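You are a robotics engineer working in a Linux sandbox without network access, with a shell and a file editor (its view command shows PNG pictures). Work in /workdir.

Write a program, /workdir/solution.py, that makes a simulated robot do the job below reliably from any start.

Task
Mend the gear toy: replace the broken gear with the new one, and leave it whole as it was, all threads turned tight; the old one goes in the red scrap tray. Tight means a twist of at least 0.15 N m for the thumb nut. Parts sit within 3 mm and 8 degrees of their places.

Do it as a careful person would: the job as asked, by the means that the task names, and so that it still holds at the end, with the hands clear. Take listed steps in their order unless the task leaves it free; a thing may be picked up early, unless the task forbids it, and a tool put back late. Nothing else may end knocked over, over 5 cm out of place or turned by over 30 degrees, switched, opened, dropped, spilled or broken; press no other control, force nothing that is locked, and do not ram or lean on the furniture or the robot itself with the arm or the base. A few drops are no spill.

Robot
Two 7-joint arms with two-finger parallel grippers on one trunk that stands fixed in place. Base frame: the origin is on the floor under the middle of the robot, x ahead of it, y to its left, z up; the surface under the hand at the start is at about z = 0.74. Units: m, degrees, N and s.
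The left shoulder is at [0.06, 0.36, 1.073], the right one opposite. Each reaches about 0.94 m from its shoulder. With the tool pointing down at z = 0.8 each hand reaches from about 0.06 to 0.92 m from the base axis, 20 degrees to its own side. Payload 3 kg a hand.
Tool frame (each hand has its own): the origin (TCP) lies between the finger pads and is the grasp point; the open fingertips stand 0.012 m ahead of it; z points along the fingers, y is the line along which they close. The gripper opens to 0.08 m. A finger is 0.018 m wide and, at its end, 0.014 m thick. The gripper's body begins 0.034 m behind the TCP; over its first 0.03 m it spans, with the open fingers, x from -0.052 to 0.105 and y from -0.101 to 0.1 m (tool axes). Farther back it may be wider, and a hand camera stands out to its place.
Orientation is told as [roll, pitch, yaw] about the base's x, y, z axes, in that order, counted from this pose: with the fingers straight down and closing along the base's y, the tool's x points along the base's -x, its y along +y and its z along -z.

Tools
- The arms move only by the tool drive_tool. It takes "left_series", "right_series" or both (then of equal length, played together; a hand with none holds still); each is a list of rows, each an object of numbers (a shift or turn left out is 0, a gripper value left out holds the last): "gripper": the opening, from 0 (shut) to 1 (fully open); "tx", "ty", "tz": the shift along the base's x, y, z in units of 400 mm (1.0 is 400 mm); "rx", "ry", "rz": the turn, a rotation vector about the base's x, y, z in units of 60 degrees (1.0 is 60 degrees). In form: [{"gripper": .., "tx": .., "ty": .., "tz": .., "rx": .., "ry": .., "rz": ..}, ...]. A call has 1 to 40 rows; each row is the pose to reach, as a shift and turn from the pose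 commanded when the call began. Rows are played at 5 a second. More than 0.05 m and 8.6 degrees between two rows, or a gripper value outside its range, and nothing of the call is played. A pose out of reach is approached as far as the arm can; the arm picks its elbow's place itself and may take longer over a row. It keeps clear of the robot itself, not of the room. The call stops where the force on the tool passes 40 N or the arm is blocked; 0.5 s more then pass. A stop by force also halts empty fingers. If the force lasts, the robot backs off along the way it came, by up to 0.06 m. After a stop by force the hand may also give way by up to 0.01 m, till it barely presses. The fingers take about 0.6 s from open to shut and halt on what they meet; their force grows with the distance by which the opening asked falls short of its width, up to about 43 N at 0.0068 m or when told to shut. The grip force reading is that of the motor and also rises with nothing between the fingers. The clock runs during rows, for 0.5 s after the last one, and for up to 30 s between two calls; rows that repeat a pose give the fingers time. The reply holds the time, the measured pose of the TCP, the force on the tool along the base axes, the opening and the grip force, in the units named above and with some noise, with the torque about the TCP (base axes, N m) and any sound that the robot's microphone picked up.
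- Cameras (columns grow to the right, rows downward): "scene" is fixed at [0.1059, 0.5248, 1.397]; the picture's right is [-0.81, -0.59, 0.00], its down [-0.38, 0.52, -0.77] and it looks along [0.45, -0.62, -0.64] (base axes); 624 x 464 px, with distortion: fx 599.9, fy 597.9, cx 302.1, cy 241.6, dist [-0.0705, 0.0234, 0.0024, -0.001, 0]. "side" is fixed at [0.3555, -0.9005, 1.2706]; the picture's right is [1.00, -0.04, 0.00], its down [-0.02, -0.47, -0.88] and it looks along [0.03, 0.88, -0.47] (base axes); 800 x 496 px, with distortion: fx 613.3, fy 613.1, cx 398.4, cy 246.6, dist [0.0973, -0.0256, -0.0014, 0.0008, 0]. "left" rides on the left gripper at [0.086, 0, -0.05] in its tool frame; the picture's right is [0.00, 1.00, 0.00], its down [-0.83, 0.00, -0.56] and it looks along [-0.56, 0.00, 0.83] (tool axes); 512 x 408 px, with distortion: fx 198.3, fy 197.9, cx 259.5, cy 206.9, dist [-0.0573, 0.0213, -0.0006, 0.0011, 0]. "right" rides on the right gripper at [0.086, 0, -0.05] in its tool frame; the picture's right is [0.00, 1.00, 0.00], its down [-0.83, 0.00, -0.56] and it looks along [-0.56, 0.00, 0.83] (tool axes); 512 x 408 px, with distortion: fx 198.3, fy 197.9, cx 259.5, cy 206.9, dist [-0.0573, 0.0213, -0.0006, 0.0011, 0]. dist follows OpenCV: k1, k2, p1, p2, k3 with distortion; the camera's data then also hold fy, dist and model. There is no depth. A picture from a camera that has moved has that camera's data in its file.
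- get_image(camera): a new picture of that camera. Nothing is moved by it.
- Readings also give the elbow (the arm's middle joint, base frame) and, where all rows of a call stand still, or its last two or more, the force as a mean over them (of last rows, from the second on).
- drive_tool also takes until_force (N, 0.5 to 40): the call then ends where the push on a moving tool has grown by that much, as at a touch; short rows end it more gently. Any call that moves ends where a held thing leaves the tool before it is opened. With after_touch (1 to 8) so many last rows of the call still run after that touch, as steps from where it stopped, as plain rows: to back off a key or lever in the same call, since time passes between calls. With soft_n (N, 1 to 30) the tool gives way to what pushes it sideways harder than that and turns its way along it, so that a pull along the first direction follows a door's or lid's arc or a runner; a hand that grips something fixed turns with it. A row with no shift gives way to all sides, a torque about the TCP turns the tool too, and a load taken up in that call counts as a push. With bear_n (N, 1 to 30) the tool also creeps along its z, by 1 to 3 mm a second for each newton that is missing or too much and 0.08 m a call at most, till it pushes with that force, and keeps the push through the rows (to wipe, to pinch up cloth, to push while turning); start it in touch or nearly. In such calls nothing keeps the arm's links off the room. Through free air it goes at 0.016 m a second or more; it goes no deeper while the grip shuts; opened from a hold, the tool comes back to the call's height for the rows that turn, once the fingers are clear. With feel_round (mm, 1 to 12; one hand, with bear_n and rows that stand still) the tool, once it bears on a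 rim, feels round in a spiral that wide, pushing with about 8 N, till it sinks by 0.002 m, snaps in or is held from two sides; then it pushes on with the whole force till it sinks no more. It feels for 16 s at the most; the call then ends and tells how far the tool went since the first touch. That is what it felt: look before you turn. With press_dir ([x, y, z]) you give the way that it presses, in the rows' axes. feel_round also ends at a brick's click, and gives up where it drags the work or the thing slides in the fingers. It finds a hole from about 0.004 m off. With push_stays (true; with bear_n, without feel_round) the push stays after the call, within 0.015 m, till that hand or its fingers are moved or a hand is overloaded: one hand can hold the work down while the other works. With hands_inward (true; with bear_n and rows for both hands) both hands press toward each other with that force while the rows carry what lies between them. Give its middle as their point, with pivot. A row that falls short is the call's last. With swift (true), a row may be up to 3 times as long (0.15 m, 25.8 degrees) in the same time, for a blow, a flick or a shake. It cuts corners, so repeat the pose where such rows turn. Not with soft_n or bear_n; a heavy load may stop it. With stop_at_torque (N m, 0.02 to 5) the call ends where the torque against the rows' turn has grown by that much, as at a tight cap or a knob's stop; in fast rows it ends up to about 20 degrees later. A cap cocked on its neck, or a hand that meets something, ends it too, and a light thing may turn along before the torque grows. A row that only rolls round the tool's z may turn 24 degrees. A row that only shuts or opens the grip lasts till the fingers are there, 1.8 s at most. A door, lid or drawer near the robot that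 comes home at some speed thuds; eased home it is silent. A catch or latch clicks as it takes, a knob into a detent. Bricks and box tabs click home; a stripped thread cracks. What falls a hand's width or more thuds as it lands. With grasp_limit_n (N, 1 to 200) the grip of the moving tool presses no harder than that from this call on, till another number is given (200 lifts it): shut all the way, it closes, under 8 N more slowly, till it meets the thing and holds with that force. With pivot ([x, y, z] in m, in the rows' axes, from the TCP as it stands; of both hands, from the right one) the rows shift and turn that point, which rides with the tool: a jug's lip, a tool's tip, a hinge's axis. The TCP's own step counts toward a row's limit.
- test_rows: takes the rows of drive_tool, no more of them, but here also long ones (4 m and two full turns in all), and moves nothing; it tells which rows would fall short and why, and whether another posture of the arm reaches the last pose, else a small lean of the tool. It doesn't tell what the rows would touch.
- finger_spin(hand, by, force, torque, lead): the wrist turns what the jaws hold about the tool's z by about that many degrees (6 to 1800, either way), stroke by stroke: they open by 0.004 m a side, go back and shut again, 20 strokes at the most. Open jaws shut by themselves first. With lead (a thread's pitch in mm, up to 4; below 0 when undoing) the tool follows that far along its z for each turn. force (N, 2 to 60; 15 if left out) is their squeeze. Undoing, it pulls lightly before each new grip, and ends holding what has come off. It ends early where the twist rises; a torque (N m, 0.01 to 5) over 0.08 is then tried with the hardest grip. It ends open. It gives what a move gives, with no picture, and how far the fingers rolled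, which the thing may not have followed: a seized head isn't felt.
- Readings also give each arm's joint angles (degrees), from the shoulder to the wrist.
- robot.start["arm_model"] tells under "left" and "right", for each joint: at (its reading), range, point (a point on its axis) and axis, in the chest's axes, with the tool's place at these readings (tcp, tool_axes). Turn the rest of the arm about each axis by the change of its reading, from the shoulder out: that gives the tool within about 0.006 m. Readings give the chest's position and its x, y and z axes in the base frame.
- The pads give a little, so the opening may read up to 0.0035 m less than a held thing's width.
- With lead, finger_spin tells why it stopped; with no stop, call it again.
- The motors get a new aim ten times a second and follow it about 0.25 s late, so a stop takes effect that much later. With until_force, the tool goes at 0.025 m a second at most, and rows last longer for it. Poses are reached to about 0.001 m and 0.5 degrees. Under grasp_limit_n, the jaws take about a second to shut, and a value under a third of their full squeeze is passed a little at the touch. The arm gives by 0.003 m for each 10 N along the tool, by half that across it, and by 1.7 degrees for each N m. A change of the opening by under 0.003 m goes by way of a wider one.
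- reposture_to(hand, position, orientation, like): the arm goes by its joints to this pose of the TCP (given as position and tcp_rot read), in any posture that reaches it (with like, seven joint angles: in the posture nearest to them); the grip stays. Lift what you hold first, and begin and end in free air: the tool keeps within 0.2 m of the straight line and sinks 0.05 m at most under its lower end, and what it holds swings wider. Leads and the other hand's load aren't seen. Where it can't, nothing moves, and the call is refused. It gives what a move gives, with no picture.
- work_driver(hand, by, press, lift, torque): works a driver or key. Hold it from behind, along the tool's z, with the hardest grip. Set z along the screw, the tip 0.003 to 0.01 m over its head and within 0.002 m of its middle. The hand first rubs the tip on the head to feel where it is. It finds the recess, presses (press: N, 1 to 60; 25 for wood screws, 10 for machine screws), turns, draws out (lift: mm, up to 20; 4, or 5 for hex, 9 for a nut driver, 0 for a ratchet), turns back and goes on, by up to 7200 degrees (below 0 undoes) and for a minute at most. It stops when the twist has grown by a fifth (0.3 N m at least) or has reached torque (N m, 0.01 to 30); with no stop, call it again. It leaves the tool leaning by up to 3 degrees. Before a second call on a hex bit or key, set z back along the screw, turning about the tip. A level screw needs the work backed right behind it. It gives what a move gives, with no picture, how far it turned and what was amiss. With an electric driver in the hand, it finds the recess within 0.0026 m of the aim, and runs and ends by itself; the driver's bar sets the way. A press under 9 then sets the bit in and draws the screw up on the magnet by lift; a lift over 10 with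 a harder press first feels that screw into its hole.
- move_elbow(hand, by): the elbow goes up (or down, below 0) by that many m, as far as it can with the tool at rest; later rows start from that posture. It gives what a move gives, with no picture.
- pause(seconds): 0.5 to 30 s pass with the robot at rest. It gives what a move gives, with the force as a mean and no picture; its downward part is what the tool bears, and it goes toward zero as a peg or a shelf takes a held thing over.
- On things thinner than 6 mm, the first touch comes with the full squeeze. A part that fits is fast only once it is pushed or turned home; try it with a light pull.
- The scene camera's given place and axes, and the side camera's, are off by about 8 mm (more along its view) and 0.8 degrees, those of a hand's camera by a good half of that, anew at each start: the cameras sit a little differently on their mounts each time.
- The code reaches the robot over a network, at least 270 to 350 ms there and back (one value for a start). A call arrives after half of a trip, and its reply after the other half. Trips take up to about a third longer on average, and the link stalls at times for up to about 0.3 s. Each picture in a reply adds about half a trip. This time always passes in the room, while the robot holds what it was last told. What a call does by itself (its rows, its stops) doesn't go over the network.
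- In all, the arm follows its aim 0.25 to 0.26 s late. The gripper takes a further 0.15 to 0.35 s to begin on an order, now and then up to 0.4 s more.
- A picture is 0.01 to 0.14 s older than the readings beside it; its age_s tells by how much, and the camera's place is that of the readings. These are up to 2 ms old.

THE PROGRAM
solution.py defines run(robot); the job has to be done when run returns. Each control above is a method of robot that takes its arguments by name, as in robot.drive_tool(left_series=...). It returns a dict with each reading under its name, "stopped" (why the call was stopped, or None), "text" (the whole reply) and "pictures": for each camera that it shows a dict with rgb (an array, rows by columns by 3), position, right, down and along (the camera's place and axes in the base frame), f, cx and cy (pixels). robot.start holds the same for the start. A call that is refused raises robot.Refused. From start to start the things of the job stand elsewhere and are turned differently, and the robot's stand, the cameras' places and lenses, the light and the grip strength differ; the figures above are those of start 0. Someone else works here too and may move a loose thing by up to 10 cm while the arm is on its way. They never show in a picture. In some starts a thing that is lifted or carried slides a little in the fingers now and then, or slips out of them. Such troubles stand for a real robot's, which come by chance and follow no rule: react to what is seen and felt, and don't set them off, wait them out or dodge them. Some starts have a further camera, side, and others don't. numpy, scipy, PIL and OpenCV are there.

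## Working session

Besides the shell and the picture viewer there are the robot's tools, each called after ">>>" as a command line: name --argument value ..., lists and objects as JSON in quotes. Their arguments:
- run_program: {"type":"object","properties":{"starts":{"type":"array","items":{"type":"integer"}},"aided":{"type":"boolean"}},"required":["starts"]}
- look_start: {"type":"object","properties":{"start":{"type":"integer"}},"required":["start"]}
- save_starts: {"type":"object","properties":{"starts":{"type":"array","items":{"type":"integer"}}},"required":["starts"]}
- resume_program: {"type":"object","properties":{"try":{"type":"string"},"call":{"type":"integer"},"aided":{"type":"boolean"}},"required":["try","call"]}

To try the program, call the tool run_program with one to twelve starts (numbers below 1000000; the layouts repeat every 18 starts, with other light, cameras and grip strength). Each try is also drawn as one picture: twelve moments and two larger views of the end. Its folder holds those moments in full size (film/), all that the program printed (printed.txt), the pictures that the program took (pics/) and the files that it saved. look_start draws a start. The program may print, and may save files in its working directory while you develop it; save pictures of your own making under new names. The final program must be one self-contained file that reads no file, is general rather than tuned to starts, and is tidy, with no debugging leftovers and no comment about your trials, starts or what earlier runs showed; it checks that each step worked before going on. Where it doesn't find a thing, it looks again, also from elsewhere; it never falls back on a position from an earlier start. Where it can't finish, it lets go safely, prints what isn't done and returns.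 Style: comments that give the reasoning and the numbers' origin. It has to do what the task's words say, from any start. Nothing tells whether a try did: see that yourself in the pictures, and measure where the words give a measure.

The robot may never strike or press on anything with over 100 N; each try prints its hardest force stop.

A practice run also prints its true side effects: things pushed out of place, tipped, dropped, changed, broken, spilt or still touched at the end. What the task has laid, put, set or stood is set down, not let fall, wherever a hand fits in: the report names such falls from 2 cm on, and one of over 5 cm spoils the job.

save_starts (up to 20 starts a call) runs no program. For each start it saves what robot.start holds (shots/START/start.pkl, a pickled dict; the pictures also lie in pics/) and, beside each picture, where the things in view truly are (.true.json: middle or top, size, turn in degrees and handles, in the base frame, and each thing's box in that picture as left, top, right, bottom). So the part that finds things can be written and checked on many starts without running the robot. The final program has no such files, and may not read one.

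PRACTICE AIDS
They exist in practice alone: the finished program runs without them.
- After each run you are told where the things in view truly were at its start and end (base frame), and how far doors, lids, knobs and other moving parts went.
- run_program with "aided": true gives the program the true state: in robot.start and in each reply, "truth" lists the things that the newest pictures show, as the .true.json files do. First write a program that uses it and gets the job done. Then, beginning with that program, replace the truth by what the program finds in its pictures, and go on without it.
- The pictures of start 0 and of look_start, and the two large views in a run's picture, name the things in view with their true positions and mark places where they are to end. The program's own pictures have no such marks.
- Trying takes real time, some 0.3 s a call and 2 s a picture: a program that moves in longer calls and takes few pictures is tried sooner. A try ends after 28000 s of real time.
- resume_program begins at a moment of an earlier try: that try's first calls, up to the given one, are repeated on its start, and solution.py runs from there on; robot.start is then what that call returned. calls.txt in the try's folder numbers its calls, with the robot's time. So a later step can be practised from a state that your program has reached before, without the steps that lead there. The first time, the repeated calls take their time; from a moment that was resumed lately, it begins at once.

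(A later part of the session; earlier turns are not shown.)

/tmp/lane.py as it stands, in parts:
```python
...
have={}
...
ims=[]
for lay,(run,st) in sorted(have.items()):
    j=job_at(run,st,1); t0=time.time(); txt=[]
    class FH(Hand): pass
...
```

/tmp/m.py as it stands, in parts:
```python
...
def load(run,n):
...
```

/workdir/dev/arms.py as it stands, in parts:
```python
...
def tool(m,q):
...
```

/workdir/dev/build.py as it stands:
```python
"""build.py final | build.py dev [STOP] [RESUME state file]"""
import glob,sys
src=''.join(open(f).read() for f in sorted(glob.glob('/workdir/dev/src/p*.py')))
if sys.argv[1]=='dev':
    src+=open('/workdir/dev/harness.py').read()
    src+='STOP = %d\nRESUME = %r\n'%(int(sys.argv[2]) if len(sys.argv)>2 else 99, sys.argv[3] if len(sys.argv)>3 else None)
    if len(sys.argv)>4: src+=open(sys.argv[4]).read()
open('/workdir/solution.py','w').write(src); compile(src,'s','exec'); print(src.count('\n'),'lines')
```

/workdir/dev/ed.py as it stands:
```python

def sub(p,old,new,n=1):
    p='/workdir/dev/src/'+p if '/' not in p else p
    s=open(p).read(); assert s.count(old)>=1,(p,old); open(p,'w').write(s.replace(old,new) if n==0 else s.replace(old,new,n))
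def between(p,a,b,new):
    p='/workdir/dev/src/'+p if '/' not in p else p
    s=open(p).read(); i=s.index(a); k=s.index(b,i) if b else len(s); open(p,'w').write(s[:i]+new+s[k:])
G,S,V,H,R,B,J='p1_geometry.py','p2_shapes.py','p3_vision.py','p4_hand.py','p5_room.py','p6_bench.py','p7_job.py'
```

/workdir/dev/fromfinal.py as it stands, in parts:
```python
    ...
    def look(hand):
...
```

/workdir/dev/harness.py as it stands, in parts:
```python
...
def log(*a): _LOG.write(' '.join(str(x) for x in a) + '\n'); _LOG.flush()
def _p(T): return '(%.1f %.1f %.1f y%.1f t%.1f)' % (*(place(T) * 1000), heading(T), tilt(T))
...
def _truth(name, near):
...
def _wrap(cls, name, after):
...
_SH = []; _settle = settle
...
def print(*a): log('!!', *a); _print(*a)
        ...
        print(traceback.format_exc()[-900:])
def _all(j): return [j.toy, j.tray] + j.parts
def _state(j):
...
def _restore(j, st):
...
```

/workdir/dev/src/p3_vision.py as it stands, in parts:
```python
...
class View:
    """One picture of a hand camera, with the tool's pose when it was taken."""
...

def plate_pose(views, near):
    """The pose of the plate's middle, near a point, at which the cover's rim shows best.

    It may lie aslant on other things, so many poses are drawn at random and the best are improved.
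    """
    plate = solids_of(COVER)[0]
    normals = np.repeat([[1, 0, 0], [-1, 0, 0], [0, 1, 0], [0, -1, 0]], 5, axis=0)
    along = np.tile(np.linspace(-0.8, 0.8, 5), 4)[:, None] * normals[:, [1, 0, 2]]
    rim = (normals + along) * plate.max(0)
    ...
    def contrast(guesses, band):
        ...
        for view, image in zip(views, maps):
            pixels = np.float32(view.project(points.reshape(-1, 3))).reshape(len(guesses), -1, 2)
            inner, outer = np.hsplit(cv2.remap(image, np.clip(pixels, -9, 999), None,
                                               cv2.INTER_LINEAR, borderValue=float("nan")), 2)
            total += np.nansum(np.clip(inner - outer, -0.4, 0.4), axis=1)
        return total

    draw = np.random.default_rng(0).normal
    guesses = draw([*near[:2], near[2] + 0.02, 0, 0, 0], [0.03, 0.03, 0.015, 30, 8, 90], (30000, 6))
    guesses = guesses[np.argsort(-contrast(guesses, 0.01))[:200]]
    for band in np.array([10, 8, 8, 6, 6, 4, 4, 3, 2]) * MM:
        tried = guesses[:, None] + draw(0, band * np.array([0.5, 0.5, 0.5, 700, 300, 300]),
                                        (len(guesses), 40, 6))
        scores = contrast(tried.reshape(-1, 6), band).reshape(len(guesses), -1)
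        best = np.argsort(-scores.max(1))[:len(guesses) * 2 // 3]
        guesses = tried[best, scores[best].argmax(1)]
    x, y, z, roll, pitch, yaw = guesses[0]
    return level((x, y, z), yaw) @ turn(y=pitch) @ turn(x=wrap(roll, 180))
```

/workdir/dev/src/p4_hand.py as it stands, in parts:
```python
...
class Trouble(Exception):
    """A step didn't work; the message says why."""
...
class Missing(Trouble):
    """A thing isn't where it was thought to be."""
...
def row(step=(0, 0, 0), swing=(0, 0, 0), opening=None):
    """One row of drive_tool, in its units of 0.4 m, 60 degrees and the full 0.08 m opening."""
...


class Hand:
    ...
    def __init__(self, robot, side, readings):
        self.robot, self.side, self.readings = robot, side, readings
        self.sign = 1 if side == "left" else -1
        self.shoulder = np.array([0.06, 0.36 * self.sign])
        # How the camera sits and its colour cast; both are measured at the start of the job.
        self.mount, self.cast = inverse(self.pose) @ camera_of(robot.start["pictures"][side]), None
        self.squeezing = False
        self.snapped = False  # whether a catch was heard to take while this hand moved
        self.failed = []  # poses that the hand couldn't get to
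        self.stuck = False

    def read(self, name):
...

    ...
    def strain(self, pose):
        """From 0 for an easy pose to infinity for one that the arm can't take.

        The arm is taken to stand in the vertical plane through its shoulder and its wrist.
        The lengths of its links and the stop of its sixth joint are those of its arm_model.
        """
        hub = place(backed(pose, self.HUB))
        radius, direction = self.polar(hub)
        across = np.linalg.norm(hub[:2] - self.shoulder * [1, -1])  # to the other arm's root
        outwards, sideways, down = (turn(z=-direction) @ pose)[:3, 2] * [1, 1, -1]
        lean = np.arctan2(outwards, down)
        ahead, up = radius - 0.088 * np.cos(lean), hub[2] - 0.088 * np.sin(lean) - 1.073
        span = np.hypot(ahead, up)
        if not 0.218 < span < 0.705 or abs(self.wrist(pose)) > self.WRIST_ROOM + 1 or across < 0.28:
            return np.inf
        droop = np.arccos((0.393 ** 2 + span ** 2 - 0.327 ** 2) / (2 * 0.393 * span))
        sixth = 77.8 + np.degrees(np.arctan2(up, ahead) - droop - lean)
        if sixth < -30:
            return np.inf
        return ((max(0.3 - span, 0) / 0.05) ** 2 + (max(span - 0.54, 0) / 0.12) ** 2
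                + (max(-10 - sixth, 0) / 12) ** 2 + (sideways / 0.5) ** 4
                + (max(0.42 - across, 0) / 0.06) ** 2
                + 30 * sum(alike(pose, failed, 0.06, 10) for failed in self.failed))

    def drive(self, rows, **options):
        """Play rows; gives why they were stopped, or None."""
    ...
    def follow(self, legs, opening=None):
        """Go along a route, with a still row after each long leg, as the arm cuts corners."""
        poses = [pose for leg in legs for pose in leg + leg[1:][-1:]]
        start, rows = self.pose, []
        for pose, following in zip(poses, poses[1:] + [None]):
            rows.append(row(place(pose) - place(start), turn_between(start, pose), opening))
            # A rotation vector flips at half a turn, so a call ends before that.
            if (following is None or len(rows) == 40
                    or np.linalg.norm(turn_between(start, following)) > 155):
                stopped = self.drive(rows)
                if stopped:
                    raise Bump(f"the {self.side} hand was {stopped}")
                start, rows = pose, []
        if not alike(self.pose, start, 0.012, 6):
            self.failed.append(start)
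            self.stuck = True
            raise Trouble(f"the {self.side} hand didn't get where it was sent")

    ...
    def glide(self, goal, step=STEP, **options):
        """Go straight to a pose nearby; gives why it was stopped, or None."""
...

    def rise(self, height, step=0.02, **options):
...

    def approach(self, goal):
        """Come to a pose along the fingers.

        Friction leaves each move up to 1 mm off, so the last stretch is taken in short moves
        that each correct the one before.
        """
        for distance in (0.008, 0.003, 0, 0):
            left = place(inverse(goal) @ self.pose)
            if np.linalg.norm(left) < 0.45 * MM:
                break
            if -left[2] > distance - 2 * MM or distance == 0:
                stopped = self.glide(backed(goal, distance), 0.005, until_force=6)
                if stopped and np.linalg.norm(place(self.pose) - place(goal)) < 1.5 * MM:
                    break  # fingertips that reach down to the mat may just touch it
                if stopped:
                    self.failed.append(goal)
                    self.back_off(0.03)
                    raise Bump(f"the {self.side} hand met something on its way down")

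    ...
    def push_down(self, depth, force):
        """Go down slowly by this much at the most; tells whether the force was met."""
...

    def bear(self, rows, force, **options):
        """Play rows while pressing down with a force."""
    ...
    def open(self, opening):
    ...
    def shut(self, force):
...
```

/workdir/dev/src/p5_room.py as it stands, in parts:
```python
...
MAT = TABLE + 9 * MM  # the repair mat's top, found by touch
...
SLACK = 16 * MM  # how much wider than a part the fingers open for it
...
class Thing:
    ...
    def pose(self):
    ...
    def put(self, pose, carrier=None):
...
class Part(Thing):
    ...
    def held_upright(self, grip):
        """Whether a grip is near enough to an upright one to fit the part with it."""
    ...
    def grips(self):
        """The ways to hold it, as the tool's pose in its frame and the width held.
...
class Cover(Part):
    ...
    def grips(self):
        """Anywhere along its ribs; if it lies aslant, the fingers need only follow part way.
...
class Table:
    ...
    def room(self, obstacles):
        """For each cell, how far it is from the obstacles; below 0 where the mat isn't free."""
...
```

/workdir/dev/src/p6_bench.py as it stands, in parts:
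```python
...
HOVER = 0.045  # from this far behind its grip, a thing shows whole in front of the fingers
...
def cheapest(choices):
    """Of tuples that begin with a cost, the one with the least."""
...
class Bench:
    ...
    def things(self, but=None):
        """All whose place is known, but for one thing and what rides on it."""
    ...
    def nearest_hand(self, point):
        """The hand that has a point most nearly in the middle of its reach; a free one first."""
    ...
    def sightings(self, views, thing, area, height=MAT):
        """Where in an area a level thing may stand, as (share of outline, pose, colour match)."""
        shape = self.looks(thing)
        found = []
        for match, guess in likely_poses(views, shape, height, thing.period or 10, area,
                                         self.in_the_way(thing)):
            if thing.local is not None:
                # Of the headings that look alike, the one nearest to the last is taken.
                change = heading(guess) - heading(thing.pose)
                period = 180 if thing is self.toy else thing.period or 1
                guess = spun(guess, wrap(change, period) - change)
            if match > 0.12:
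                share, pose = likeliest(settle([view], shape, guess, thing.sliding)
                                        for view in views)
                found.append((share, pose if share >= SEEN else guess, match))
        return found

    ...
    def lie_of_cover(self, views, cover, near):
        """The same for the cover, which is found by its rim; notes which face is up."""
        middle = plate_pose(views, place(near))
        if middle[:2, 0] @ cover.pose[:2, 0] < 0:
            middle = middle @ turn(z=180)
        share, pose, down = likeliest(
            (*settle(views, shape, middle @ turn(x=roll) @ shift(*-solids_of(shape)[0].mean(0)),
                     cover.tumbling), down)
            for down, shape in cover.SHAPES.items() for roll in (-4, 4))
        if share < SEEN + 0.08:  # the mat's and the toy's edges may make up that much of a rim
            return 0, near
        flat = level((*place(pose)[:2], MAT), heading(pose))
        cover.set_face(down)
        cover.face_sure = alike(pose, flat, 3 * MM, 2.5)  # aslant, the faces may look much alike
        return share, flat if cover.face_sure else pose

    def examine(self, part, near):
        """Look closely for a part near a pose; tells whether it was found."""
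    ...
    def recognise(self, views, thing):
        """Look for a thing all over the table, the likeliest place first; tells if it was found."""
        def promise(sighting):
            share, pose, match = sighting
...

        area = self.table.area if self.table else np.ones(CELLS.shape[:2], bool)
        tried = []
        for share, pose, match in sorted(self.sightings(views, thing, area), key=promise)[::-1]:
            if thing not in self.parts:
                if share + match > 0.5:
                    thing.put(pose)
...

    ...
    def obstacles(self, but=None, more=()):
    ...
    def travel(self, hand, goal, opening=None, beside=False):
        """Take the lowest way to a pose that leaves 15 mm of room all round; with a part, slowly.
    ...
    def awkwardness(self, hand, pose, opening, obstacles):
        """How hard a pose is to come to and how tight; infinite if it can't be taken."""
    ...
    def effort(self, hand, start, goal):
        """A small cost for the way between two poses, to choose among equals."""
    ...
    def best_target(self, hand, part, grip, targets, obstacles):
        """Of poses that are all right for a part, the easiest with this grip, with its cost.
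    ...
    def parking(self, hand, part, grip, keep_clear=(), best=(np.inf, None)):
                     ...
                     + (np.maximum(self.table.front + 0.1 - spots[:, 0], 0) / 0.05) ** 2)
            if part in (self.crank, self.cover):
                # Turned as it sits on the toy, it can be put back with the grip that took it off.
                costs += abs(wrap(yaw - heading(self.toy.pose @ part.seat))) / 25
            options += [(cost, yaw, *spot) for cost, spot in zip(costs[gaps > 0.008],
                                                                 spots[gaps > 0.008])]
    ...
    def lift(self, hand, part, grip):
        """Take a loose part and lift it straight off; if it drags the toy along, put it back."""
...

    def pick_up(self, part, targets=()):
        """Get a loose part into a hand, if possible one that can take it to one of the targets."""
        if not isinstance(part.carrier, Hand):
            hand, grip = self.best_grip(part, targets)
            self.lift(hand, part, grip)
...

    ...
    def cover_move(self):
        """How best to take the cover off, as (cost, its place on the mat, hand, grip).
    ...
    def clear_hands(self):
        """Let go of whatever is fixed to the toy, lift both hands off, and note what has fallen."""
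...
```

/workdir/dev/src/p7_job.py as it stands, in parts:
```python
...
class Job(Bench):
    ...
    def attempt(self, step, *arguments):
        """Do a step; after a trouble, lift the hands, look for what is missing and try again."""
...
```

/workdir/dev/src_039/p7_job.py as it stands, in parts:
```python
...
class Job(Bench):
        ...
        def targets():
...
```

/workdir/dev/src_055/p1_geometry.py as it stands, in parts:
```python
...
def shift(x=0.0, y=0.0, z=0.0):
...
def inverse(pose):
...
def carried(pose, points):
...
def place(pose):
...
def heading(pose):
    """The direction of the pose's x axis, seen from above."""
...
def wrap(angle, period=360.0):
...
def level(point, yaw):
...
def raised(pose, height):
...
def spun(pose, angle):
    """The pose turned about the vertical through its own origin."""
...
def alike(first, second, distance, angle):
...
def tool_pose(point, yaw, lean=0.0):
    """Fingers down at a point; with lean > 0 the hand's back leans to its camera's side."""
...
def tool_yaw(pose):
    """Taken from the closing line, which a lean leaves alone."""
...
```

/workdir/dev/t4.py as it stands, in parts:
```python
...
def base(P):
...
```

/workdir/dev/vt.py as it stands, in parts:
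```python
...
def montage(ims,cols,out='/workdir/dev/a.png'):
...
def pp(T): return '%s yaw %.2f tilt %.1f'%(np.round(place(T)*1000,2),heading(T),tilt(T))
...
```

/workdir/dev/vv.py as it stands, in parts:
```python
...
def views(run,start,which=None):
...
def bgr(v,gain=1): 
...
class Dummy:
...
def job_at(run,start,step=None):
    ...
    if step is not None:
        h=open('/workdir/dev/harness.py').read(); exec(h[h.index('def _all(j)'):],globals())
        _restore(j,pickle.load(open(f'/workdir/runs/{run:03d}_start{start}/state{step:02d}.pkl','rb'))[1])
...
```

```bash
cd /workdir; for s in 0 2 4 5 7 8 9 10 11 13 16 17; do awk -v s=$s '/DROP/{d=1} d&&/lie cover/{sub(/.*TRUE/,""); printf "%s:%s |", s, $0; d=0} END{print ""}' runs/060_start$s/log.txt | sed 's/\[0[^]]*\] y[-0-9.]* //g' | cut -c1-150; done; cat > /tmp/v.py <<'EOF'
exec(open('/workdir/dev/vv.py').read())
import re
def pics_before(run,s,pat,nth=0,n=3):
    L=open(f'runs/{run:03d}_start{s}/log.txt').read().split('\n'); idx=[]; out=[]
    for l in L:
        m=re.match(r'#\d+ pic(\d+)',l)
        if m: idx.append(int(m[1]))
        if re.search(pat,l): out.append(idx[-n:])
    return out[nth]
ims=[]
for s,pat in ((5,r'lie cover.*near \(401'),(17,r'lie cover.*near \(485')):
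    ii=pics_before(60,s,pat); vs=views(60,s,ii); ims+=[bgr(vs[i]) for i in ii]
montage(ims,3)
EOF
python3 /tmp/v.py
```

```text
0: t29 z[0.749, 0.785] |0: t5 z[0.789, 0.818] |0: t12 z[0.749, 0.786] |0: t0 z[0.749, 0.76] |
2: t58 z[0.767, 0.819] |
4: t14 z[0.749, 0.786] |4: t3 z[0.789, 0.812] |4: t24 z[0.749, 0.782] |4: t0 z[0.749, 0.76] |
5: t62 z[0.767, 0.82] |
7: t159 z[0.749, 0.779] |7: t180 z[0.749, 0.76] |7: t57 z[0.767, 0.818] |
8: t15 z[0.75, 0.783] |8: t15 z[0.749, 0.782] |8: t28 z[0.749, 0.784] |8: t0 z[0.749, 0.76] |
9: t53 z[0.767, 0.817] |
10: t0 z[0.79, 0.801] |10: t34 z[0.749, 0.789] |10: t56 z[0.767, 0.818] |10: t16 z[0.76, 0.786] |
11: t0 z[0.749, 0.76] |
13: t180 z[0.749, 0.76] |13: t180 z[0.749, 0.76] |13: t0 z[0.79, 0.801] |
16: t21 z[0.749, 0.778] |16: t0 z[0.749, 0.76] |16: t23 z[0.749, 0.78] |16: t0 z[0.749, 0.76] |
17: t21 z[0.749, 0.781] |17: t5 z[0.788, 0.818] |17: t45 z[0.767, 0.813] |
```

View /workdir/dev/a.png

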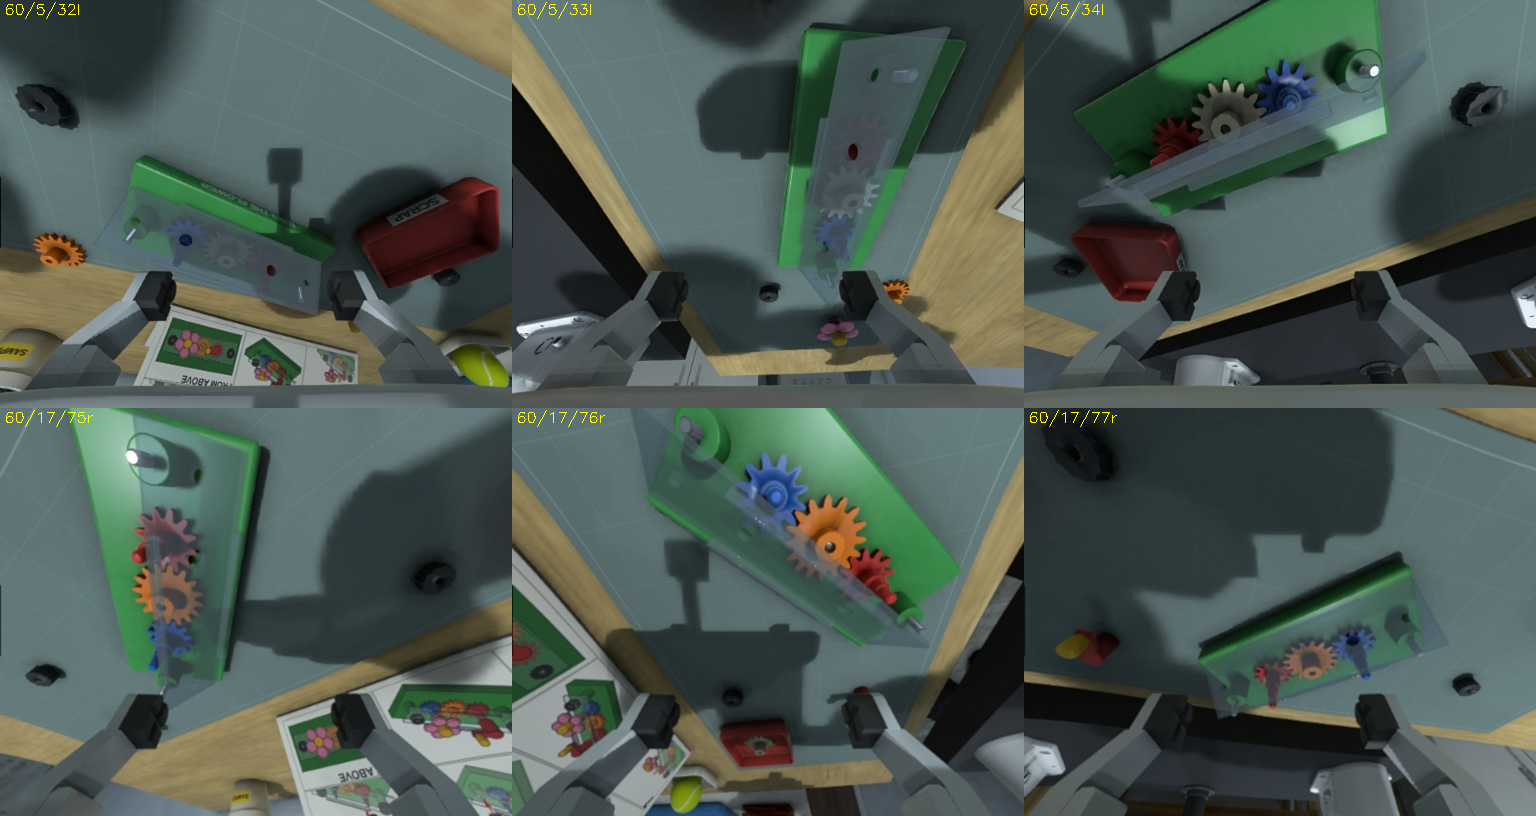

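```bash
cd /workdir; ls runs/060_start8/state08*; grep -n "met something" -B6 runs/060_start8/log.txt | grep "#" | cut -c1-120 | tail -3; cat > /tmp/v.py <<'EOF'
exec(open('/workdir/dev/vv.py').read())
_h=open('/workdir/dev/harness.py').read(); exec(_h[_h.index('def _all(j)'):])
j=Job(Dummy(60,8)); f=sorted(glob.glob('runs/060_start8/state08_*.pkl'))[-1]; _restore(j,pickle.load(open(f,'rb'))[1])
c=j.cover; c.put(level((.4875,.3999,MAT),2.9)); ob=j.obstacles(but=c); h=j.hands[0]; T=j.toy.pose@c.seat
print([(t.name,pp(t.pose)) for t in j.things() if t.carrier is None])
for g,w in c.grips():
    if abs(g[2,1])<0.01 and g[2,3]<0.014: print(np.round(place(g),3),round(tool_yaw(g)),'%.1f'%j.awkwardness(h,c.pose@g,w+SLACK,ob),c.held_upright(g),'%.1f'%j.best_target(h,c,g,[T],ob)[0])
EOF
python3 /tmp/v.py
```

```text
runs/060_start8/state08_271.pkl
runs/060_start8/state08_343.pkl
runs/060_start8/state08_414.pkl
550-#444 pic84 left
552-#445 965s l x9 [0.4584, 0.3683, 0.7873] [-0.1, 0.1, 3.0] w 0.0691 F [0.4, 0.7, 0.2] Tz 0.01 j [11, 15, -9, 154, -8, 
553-#446 966s l x3 [0.4573, 0.3686, 0.8175] [0.0, 0.1, 3.0] w 0.0691 F [-0.4, 0.4, 0.1] Tz -0.02 j [14, 9, -13, 156, -4,
[('toy', '[440.13 -77.29 749.  ] yaw -91.15 tilt 0.0'), ('scrap tray', '[457.06 138.45 749.  ] yaw 134.09 tilt 0.0'), ('cover', '[487.5 399.9 749. ] yaw 2.90 tilt 0.0'), ('thumb nut', '[564.39  36.99 749.  ] yaw -122.43 tilt 0.0'), ('thumb nut', '[ 549.09 -160.2   749.  ] yaw -122.66 tilt 0.0'), ('crank', '[450.08 313.14 749.  ] yaw -76.92 tilt 0.0'), ('flower wheel', '[ 562.32 -314.08  749.  ] yaw -63.34 tilt 0.0')]
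[0.    0.    0.014] 0 7.5 True 0.6
[0.    0.    0.014] 180 6.9 True inf
[-0.02   0.     0.014] 0 7.1 False 0.6
[-0.02   0.     0.014] 180 7.7 False inf
[0.02  0.    0.014] 0 7.3 False 0.6
[0.02  0.    0.014] 180 7.4 False inf
[-0.04   0.     0.014] 0 7.4 False 0.5
[-0.04   0.     0.014] 180 7.4 False inf
[0.04  0.    0.014] 0 7.1 False 0.6
[0.04  0.    0.014] 180 2.9 False inf
```

```bash
cd /workdir; cp -r dev/src dev/src_060; cat > /tmp/e.py <<'EOF'
exec(open('/workdir/dev/ed.py').read())
sub(H,"self.failed = []  # poses that the hand couldn't get to","self.failed = []  # poses that the hand couldn't get to, each with how widely to shun it")
sub(H,"30 * sum(alike(pose, failed, 0.06, 10) for failed in self.failed))","30 * sum(alike(pose, failed, radius, 10) for failed, radius in self.failed))")
sub(H,"self.failed.append(start)","self.failed.append((start, 0.06))")
sub(H,"self.failed.append(goal)","self.failed.append((goal, 0.025))")
sub(B,'''    def pick_up(self, part, targets=()):
        """Get a loose part into a hand, if possible one that can take it to one of the targets."""
        if not isinstance(part.carrier, Hand):
''','''    def hemmed_in(self, part):
        """Whether each grip on a part would bring the hand within about 3 mm of something."""
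        obstacles = self.obstacles(but=part)
        return all(self.awkwardness(hand, part.pose @ grip, width + SLACK, obstacles) > 12
                   for (grip, width), hand in itertools.product(part.grips(), self.hands))

    def drag_clear(self, cover):
        """Press shut fingers on the cover and slide it 40 mm towards where there is most room."""
        obstacles = self.obstacles(but=cover)
        flat = level(place(cover.pose), heading(cover.pose))

        def crowding(way):
            """How much would stand within a finger's width of it there."""
            if flat[0, 3] + way[0] < self.table.front + 0.02:
                return np.inf
            points = carried(inverse(shift(*way) @ flat), obstacles.data)
            return (np.abs(points[:, :2]) < [0.11, 0.06]).all(1).sum()

        way = min((0.04 * spun(flat, angle)[:3, 0] for angle in (90, -90, 0, 180)), key=crowding)
        poses = [tool_pose(place(raised(flat, 0.018)), heading(flat) + angle)
                 for angle in range(0, 360, 90)]
        cost, hand, pose = cheapest(
            (self.awkwardness(hand, pose, 0, obstacles) + hand.strain(shift(*way) @ pose)
             + self.effort(hand, hand.pose, pose), hand, pose)
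            for hand, pose in itertools.product(self.hands, poses))
        if np.isinf(cost):
            raise Trouble("no hand can reach the cover")
        depth = carried(cover.pose, cover.skin)[:, 2].max() - flat[2, 3] + 0.004
        self.travel(hand, raised(pose, depth), 0)
        if hand.push_down(depth + 0.006, 2):
            hand.bear([row(way * k / 30) for k in range(1, 31)], 4)
        hand.rise(HOVER)
        if not self.examine(cover, shift(*way) @ cover.pose):
            raise Missing(cover)

    def pick_up(self, part, targets=()):
        """Get a loose part into a hand, if possible one that can take it to one of the targets."""
        # A fallen cover may lean against the toy's shafts, or lie close along its base.
        for _ in range(3):
            if part is self.cover and part.carrier is None and self.hemmed_in(part):
                self.drag_clear(part)
        if not isinstance(part.carrier, Hand):
''')
EOF
python3 /tmp/e.py
cat > /tmp/set.py <<'EOF'
exec(open('/workdir/dev/vv.py').read())
import re
cases=[]
for s in (0,2,4,5,7,8,9,10,11,13,16,17):
    idx=[]; seen=set(); todo=[]
    for l in open(f'runs/060_start{s}/log.txt'):
        m=re.match(r'#\d+ pic(\d+)',l)
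        if m: idx.append(int(m[1]))
        m=re.search(r'lie cover.*-> ([\d.]+) .*near \((\S+) (\S+) (\S+) y(\S+) .*TRUE \[(\S+), (\S+)\] y(\S+) t(\d+) z\[(\S+), (\S+)\]',l)
        if m:
            g=list(map(float,m.groups())); d=np.hypot(g[1]/1e3-g[5],g[2]/1e3-g[6])
            if d<0.11 and (g[5],g[6],g[8],round(g[1]),) not in seen: seen.add((g[5],g[6],g[8],round(g[1]))); todo.append((idx[-3:],g,d))
    vs=views(60,s,[i for t in todo for i in t[0]])
    for ii,g,d in todo:
        v=[vs[i] for i in ii]; v=[x for x in v if x.side==v[-1].side and x.tool[2,3]<0.9]
        cases.append((s,[dict(vars(x),maps={},truth=None,belief=None) for x in v],g))
pickle.dump(cases,open('dev/cases060.pkl','wb')); print(len(cases),sum(c[2][0]==0 for c in cases),[(c[0],c[2][8],round(np.hypot(c[2][1]-1e3*c[2][5],c[2][2]-1e3*c[2][6]))) for c in cases if c[2][0]==0])
EOF
python3 /tmp/set.py
cat > /tmp/ev.py <<'EOF'
import sys
exec(open('/workdir/dev/vv.py').read())
src=open('/workdir/dev/src/p3_vision.py').read(); i=src.index('def plate_pose'); f=src[i:].split('\n\n\n')[0]
for old,new in eval(sys.argv[1]): assert old in f,old; f=f.replace(old,new)
exec(f)
j=Job(Dummy(60,0)); bad=[]; t0=time.time(); cases=pickle.load(open('dev/cases060.pkl','rb')); wrongface=[]
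for s,vs,g in cases:
    v=[]
    for x in vs: y=View.__new__(View); vars(y).update(x); v.append(y)
    near=level(np.array(g[1:4])/1e3,g[4]); j.cover.put(near)
    share,pose=j.lie_of_cover(v,j.cover,near)
    mid=carried(pose,(0,0,0.0055)); err=np.hypot(mid[0]-g[5],mid[1]-g[6])
    if share==0 or err>0.006: bad.append((s,int(g[8]),round(np.hypot(g[1]-1e3*g[5],g[2]-1e3*g[6])),round(share,2),round(err*1e3)))
    elif j.cover.face_down!=(g[8]>90): wrongface.append((s,int(g[8]),j.cover.face_sure))
print(sys.argv[1][:0],len(bad),'of',len(cases),bad,'face',wrongface,'%.1fs'%((time.time()-t0)/len(cases)))
EOF
(python3 /tmp/ev.py "[]" & python3 /tmp/ev.py "[('near[2] + 0.02, 0, 0, 0], [0.03, 0.03, 0.015, 30, 8, 90], (30000','MAT + 0.028, 0, 0, 0], [0.035, 0.035, 0.018, 45, 8, 90], (90000')]"; wait)
```

```text
58 5 [(4, 24.0, 2), (5, 62.0, 51), (5, 62.0, 57), (13, 0.0, 48), (17, 45.0, 41)]
 6 of 58 [(4, 24, 2, 0, 2), (5, 62, 51, 0, 51), (5, 62, 57, 0, 57), (13, 0, 48, 0, 48), (17, 5, 0, 0, 0), (17, 45, 41, 0, 41)] face [] 1.1sTraceback (most recent call last):
  File "/tmp/ev.py", line 11, in <module>
    share,pose=j.lie_of_cover(v,j.cover,near)
               ~~~~~~~~~~~~~~^^^^^^^^^^^^^^^^
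  File "<string>", line 165, in lie_of_cover
  File "<string>", line 27, in plate_pose
  File "<string>", line 20, in contrast
cv2.error: OpenCV(4.12.0) /io/opencv/modules/imgproc/src/imgwarp.cpp:1713: error: (-215:Assertion failed) dst.cols < SHRT_MAX && dst.rows < SHRT_MAX && src.cols < SHRT_MAX && src.rows < SHRT_MAX in function 'remap'
```

```bash
cd /workdir; cat > /tmp/e.py <<'EOF'
exec(open('/workdir/dev/ed.py').read())
sub(V,'''    guesses = draw([*near[:2], near[2] + 0.02, 0, 0, 0], [0.03, 0.03, 0.015, 30, 8, 90], (30000, 6))
    guesses = guesses[np.argsort(-contrast(guesses, 0.01))[:200]]
''','''    guesses = draw([*near[:2], MAT + 0.028, 0, 0, 0], [0.035, 0.035, 0.018, 45, 8, 90], (90000, 6))
    scores = np.concatenate([contrast(batch, 0.01) for batch in np.split(guesses, 9)])
    guesses = guesses[np.argsort(-scores)[:200]]
''')
EOF
python3 /tmp/e.py; sed -n '/^def plate_pose/,/normals = /p' dev/src/p3_vision.py; sed -n '/^def tinted/,/^$/p' dev/src/p3_vision.py; grep -n '"clear"' dev/src/p3_vision.py
(python3 /tmp/ev.py "[]" & python3 /tmp/ev.py "[('[:200]','[:600]')]"; wait)
```

```text
def plate_pose(views, near):
    """The pose of the plate's middle, near a point, at which the cover's rim shows best.

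    It may lie aslant on other things, so many poses are drawn at random and the best are improved.
    """
    plate = solids_of(COVER)[0]
    normals = np.repeat([[1, 0, 0], [-1, 0, 0], [0, 1, 0], [0, -1, 0]], 5, axis=0)
def tinted(like):
    """Stretch the low end of the likeness to the see-through cover.

16:        "mat": (*MAT_HUE, 0.075), "clear": (-0.14, 0.078, 0.08, 0.05),
222:        if colour == "clear":
409:    maps = [np.where(view.covered([]), np.float32("nan"), tinted(view.likeness("clear")))
 2 of 58 [(5, 62, 57, 0, 57), (17, 45, 41, 0, 41)] face [] 5.8s
 3 of 58 [(4, 24, 2, 0, 2), (5, 62, 57, 0, 57), (17, 45, 41, 0, 41)] face [] 6.1s
```

```bash
cd /workdir; cat > /tmp/ev2.py <<'EOF'
exec(open('/workdir/dev/vv.py').read())
j=Job(Dummy(60,0)); cases=pickle.load(open('dev/cases060.pkl','rb'))
for s,vs,g in cases:
    if (s,g[8]) not in ((17,45),(5,62),(4,24)): continue
    v=[]
    for x in vs: y=View.__new__(View); vars(y).update(x); v.append(y)
    out=[]
    for near in (level(np.array(g[1:4])/1e3,g[4]),level((g[5],g[6],MAT),g[4])):
        j.cover.put(near); m=plate_pose(v,place(near)); share,pose=j.lie_of_cover(v,j.cover,near); out.append('%s %.2f'%(pp(m),share))
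    print(s,len(v),g[5:9],*out)
EOF
python3 /tmp/ev2.py; sed -n '/^def tinted/,/^class/p' dev/src/p3_vision.py | head -12
```

```text
4 3 [0.395, -0.086, -64.0, 24.0] [393.19 -86.25 764.09] yaw -63.71 tilt 30.2 0.70 [392.62 -85.54 763.52] yaw 116.14 tilt 31.4 0.00
4 3 [0.395, -0.086, -64.0, 24.0] [391.44 -86.14 764.69] yaw -63.68 tilt 25.3 0.82 [393.41 -86.47 764.91] yaw -63.66 tilt 20.3 0.83
5 3 [0.452, -0.049, -98.0, 62.0] [455.92 -48.52 796.04] yaw 83.86 tilt 61.1 0.77 [455.35 -48.89 796.6 ] yaw 83.81 tilt 62.2 0.77
5 3 [0.452, -0.049, -98.0, 62.0] [457.23  19.71 757.96] yaw 99.12 tilt 60.5 0.00 [455.78 -47.83 792.71] yaw 81.12 tilt 60.3 0.63
5 3 [0.452, -0.049, -98.0, 62.0] [455.34 -42.87 786.98] yaw 80.28 tilt 59.8 0.74 [456.3  -45.46 789.33] yaw -99.27 tilt 59.2 0.74
17 3 [0.457, -0.092, -47.0, 45.0] [444.26 -92.31 773.03] yaw -48.53 tilt 48.6 0.00 [508.18 -69.97 763.74] yaw -46.17 tilt 21.0 0.00
def tinted(like):
    """Stretch the low end of the likeness to the see-through cover.

    Over wood or bright plastic its hue is far off its own, but still nearer than just beside it.
    """
    return like + np.log2(like) / 16


def camera_of(picture):
    """The camera's pose as a picture states it."""
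    camera = shift(*picture["position"])
    axes = np.transpose([picture["right"], picture["down"], picture["along"]])
```

```bash
cd /workdir; cat > /tmp/e.py <<'EOF'
exec(open('/workdir/dev/ed.py').read())
sub(B,"for roll in (-4, 4))","for roll in (-7, 0, 7))")
sub(B,'''        if thing.local is not None:
            last = place(thing.pose)
''','''        if thing is self.cover:
            # It hardly shows from high up. If it has fallen, then on its way from or to the toy.
            if any(self.examine(thing, near) for near in (thing.pose, self.toy.pose)):
                return
        elif thing.local is not None:
            last = place(thing.pose)
''')
sub(B,'''        tried = []
''','''        if thing is self.cover:
            area = self.table.mat > 0  # the floor may have its hue
        tried = []
''')
sub(B,'''            if part in (self.crank, self.cover):
                # Turned as it sits on the toy, it can be put back with the grip that took it off.
                costs += abs(wrap(yaw - heading(self.toy.pose @ part.seat))) / 25
''','''            # Turned as they sit on the toy, these two can go back with the grip that took them off.
            costs += (abs(wrap(yaw - heading(self.toy.pose @ part.seat)))
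                      * {self.crank: 0.04, self.cover: 0.02}.get(part, 0))
''')
s=open('/tmp/lane.py').read().replace("for lay,(run,st) in sorted(have.items()):","for lay,(run,st) in sorted(have.items()):\n    if lay not in eval(sys.argv[1]): continue")
open('/tmp/lane.py','w').write(s)
EOF
python3 /tmp/e.py; (python3 /tmp/ev.py "[]" & timeout 400 python3 /tmp/lane.py "(2,7,8,9,4,17)"; wait)
```

```text
2 2.8/4.1 2.5/5.0 1.8/2.3 2.3/2.3 cover 3.3 d=0.24 turn 0 42s
4 2.6/2.6 5.3/5.3 2.3/2.3 2.4/4.6 cover 2.8 d=0.14 turn -15 46s
7 2.7/3.9 5.6/8.1 1.7/2.2 2.8/2.8 cover 4.1 d=0.22 turn 45 77s
8 2.8/5.3 3.6/4.3 1.5/1.5 1.4/1.5 cover 5.8 d=0.44 turn -15 15s
 2 of 58 [(5, 62, 57, 0, 57), (17, 45, 41, 0, 41)] face [] 3.2s
9 2.5/2.6 2.9/2.9 1.3/1.3 2.8/2.8 cover 2.8 d=0.20 turn 0 15s
17 2.5/2.5 1.9/3.9 1.8/2.2 1.9/2.7 cover 2.9 d=0.13 turn -15 19s
```

View /workdir/dev/a.png

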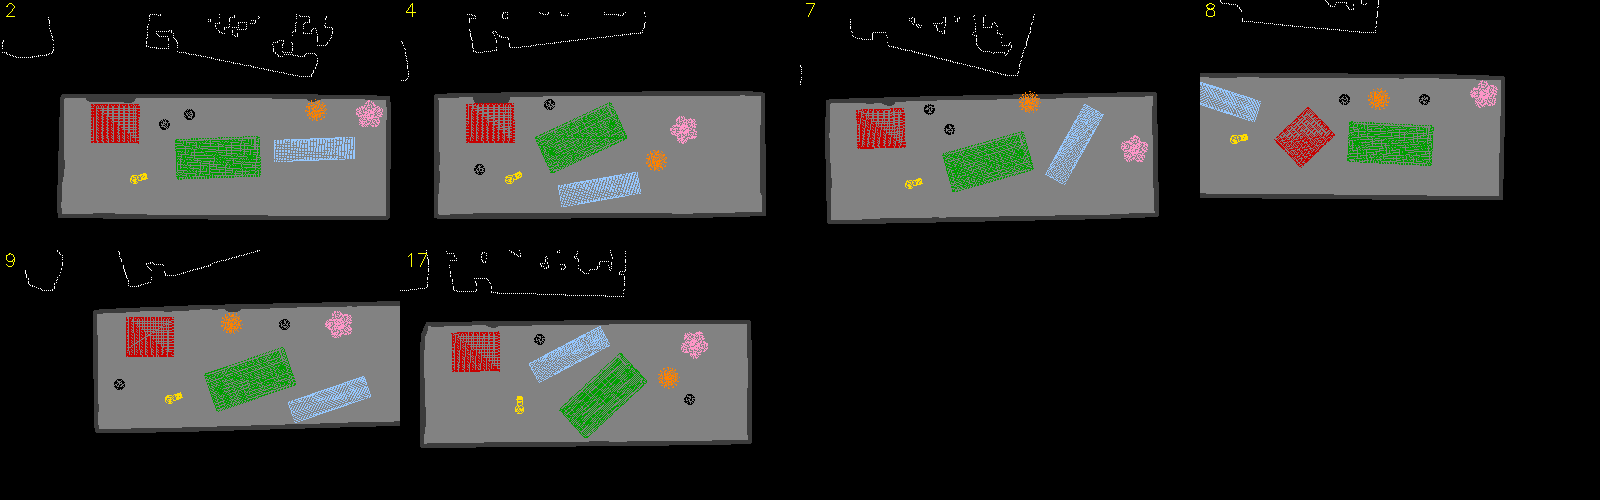

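```bash
cd /workdir; cat > /tmp/e.py <<'EOF'
exec(open('/workdir/dev/ed.py').read())
sub(B,'''            # Turned as they sit on the toy, these two can go back with the grip that took them off.
            costs += (abs(wrap(yaw - heading(self.toy.pose @ part.seat)))
                      * {self.crank: 0.04, self.cover: 0.02}.get(part, 0))
''','''            if part in (self.crank, self.cover):
                # Turned as it sits on the toy, it can be put back with the grip that took it off.
                costs += abs(wrap(yaw - heading(self.toy.pose @ part.seat))) / 25
''')
EOF
python3 /tmp/e.py
cat > dev/x_cdrop2.py <<'EOF'
def _lc(s, a, r, pre):
    if pre is None: _SH.clear(); return 1
    log('   lie', a[1].name, '-> %.2f' % r[0], _p(r[1]), 'down', a[1].face_down, 'sure', a[1].face_sure, 'near', _p(a[2]), _truth(a[1].name, place(a[2])))
_wrap(Bench, 'lie_of_cover', _lc)
def _dr(s, a, r, pre):
    if pre is None: log('   DRAG', _p(a[0].pose))
_wrap(Bench, 'drag_clear', _dr)
class _Dropped(Exception): pass
_PLAN = []; _lower = Job.lower_on
def _lower2(s, hand, part, *a):
    if part is not s.cover or not _PLAN or hand.readings['clock'] > 880: return _lower(s, hand, part, *a)
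    off, z, along, yaw = _PLAN.pop(0); side = np.sign(s.toy.pose[0, 1]) * (1 if s.toy.pose[0, 3] < 0.45 else -1)
    goal = s.toy.pose @ level((along, side * off, z), yaw) @ inverse(part.local)
    hand.glide(shift(z=max(0, MAT + 0.085 - part.pose[2, 3])) @ hand.pose); hand.glide(raised(goal, 0.085 - z)); hand.glide(goal)
    hand.open(0.075); hand.rise(0.04); hand.shut(25); hand.drive([row()])
    log('DROP', off, _p(part.pose), 'toy', _p(s.toy.pose)); raise _Dropped()
Job.lower_on = _lower2
def HOOK(job, index):
    if index == 5:
        rng = np.random.default_rng(int(job.toy.pose[0, 3] * 1e6)); u = rng.uniform
        steep = lambda: (u(0.011, 0.022), 0.072, u(-0.03, 0.03), u(-3, 3))
        tight = lambda: (u(0.079, 0.085), 0.035, u(-0.03, 0.03), u(-1, 1))
        _PLAN.extend([steep(), tight(), steep(), steep()] if rng.random() < 0.6 else [tight(), steep(), steep(), steep()])
        cost, *move = job.cover_move(); job.lift(move[1], job.cover, move[2])
        while True:
            log('== 8 fit call', _N[0])
            try: job.attempt(job.fit_cover); break
            except _Dropped: job.clear_hands()
            except Trouble as e: print('GAVE UP', e); return True
        job.nearest_hand(place(job.cover.pose)).look()
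        log('RESULT', _truth('cover', place(job.cover.pose))); return True
EOF
python3 dev/build.py dev 9 "" dev/x_cdrop2.py
```

```text
2322 lines
```

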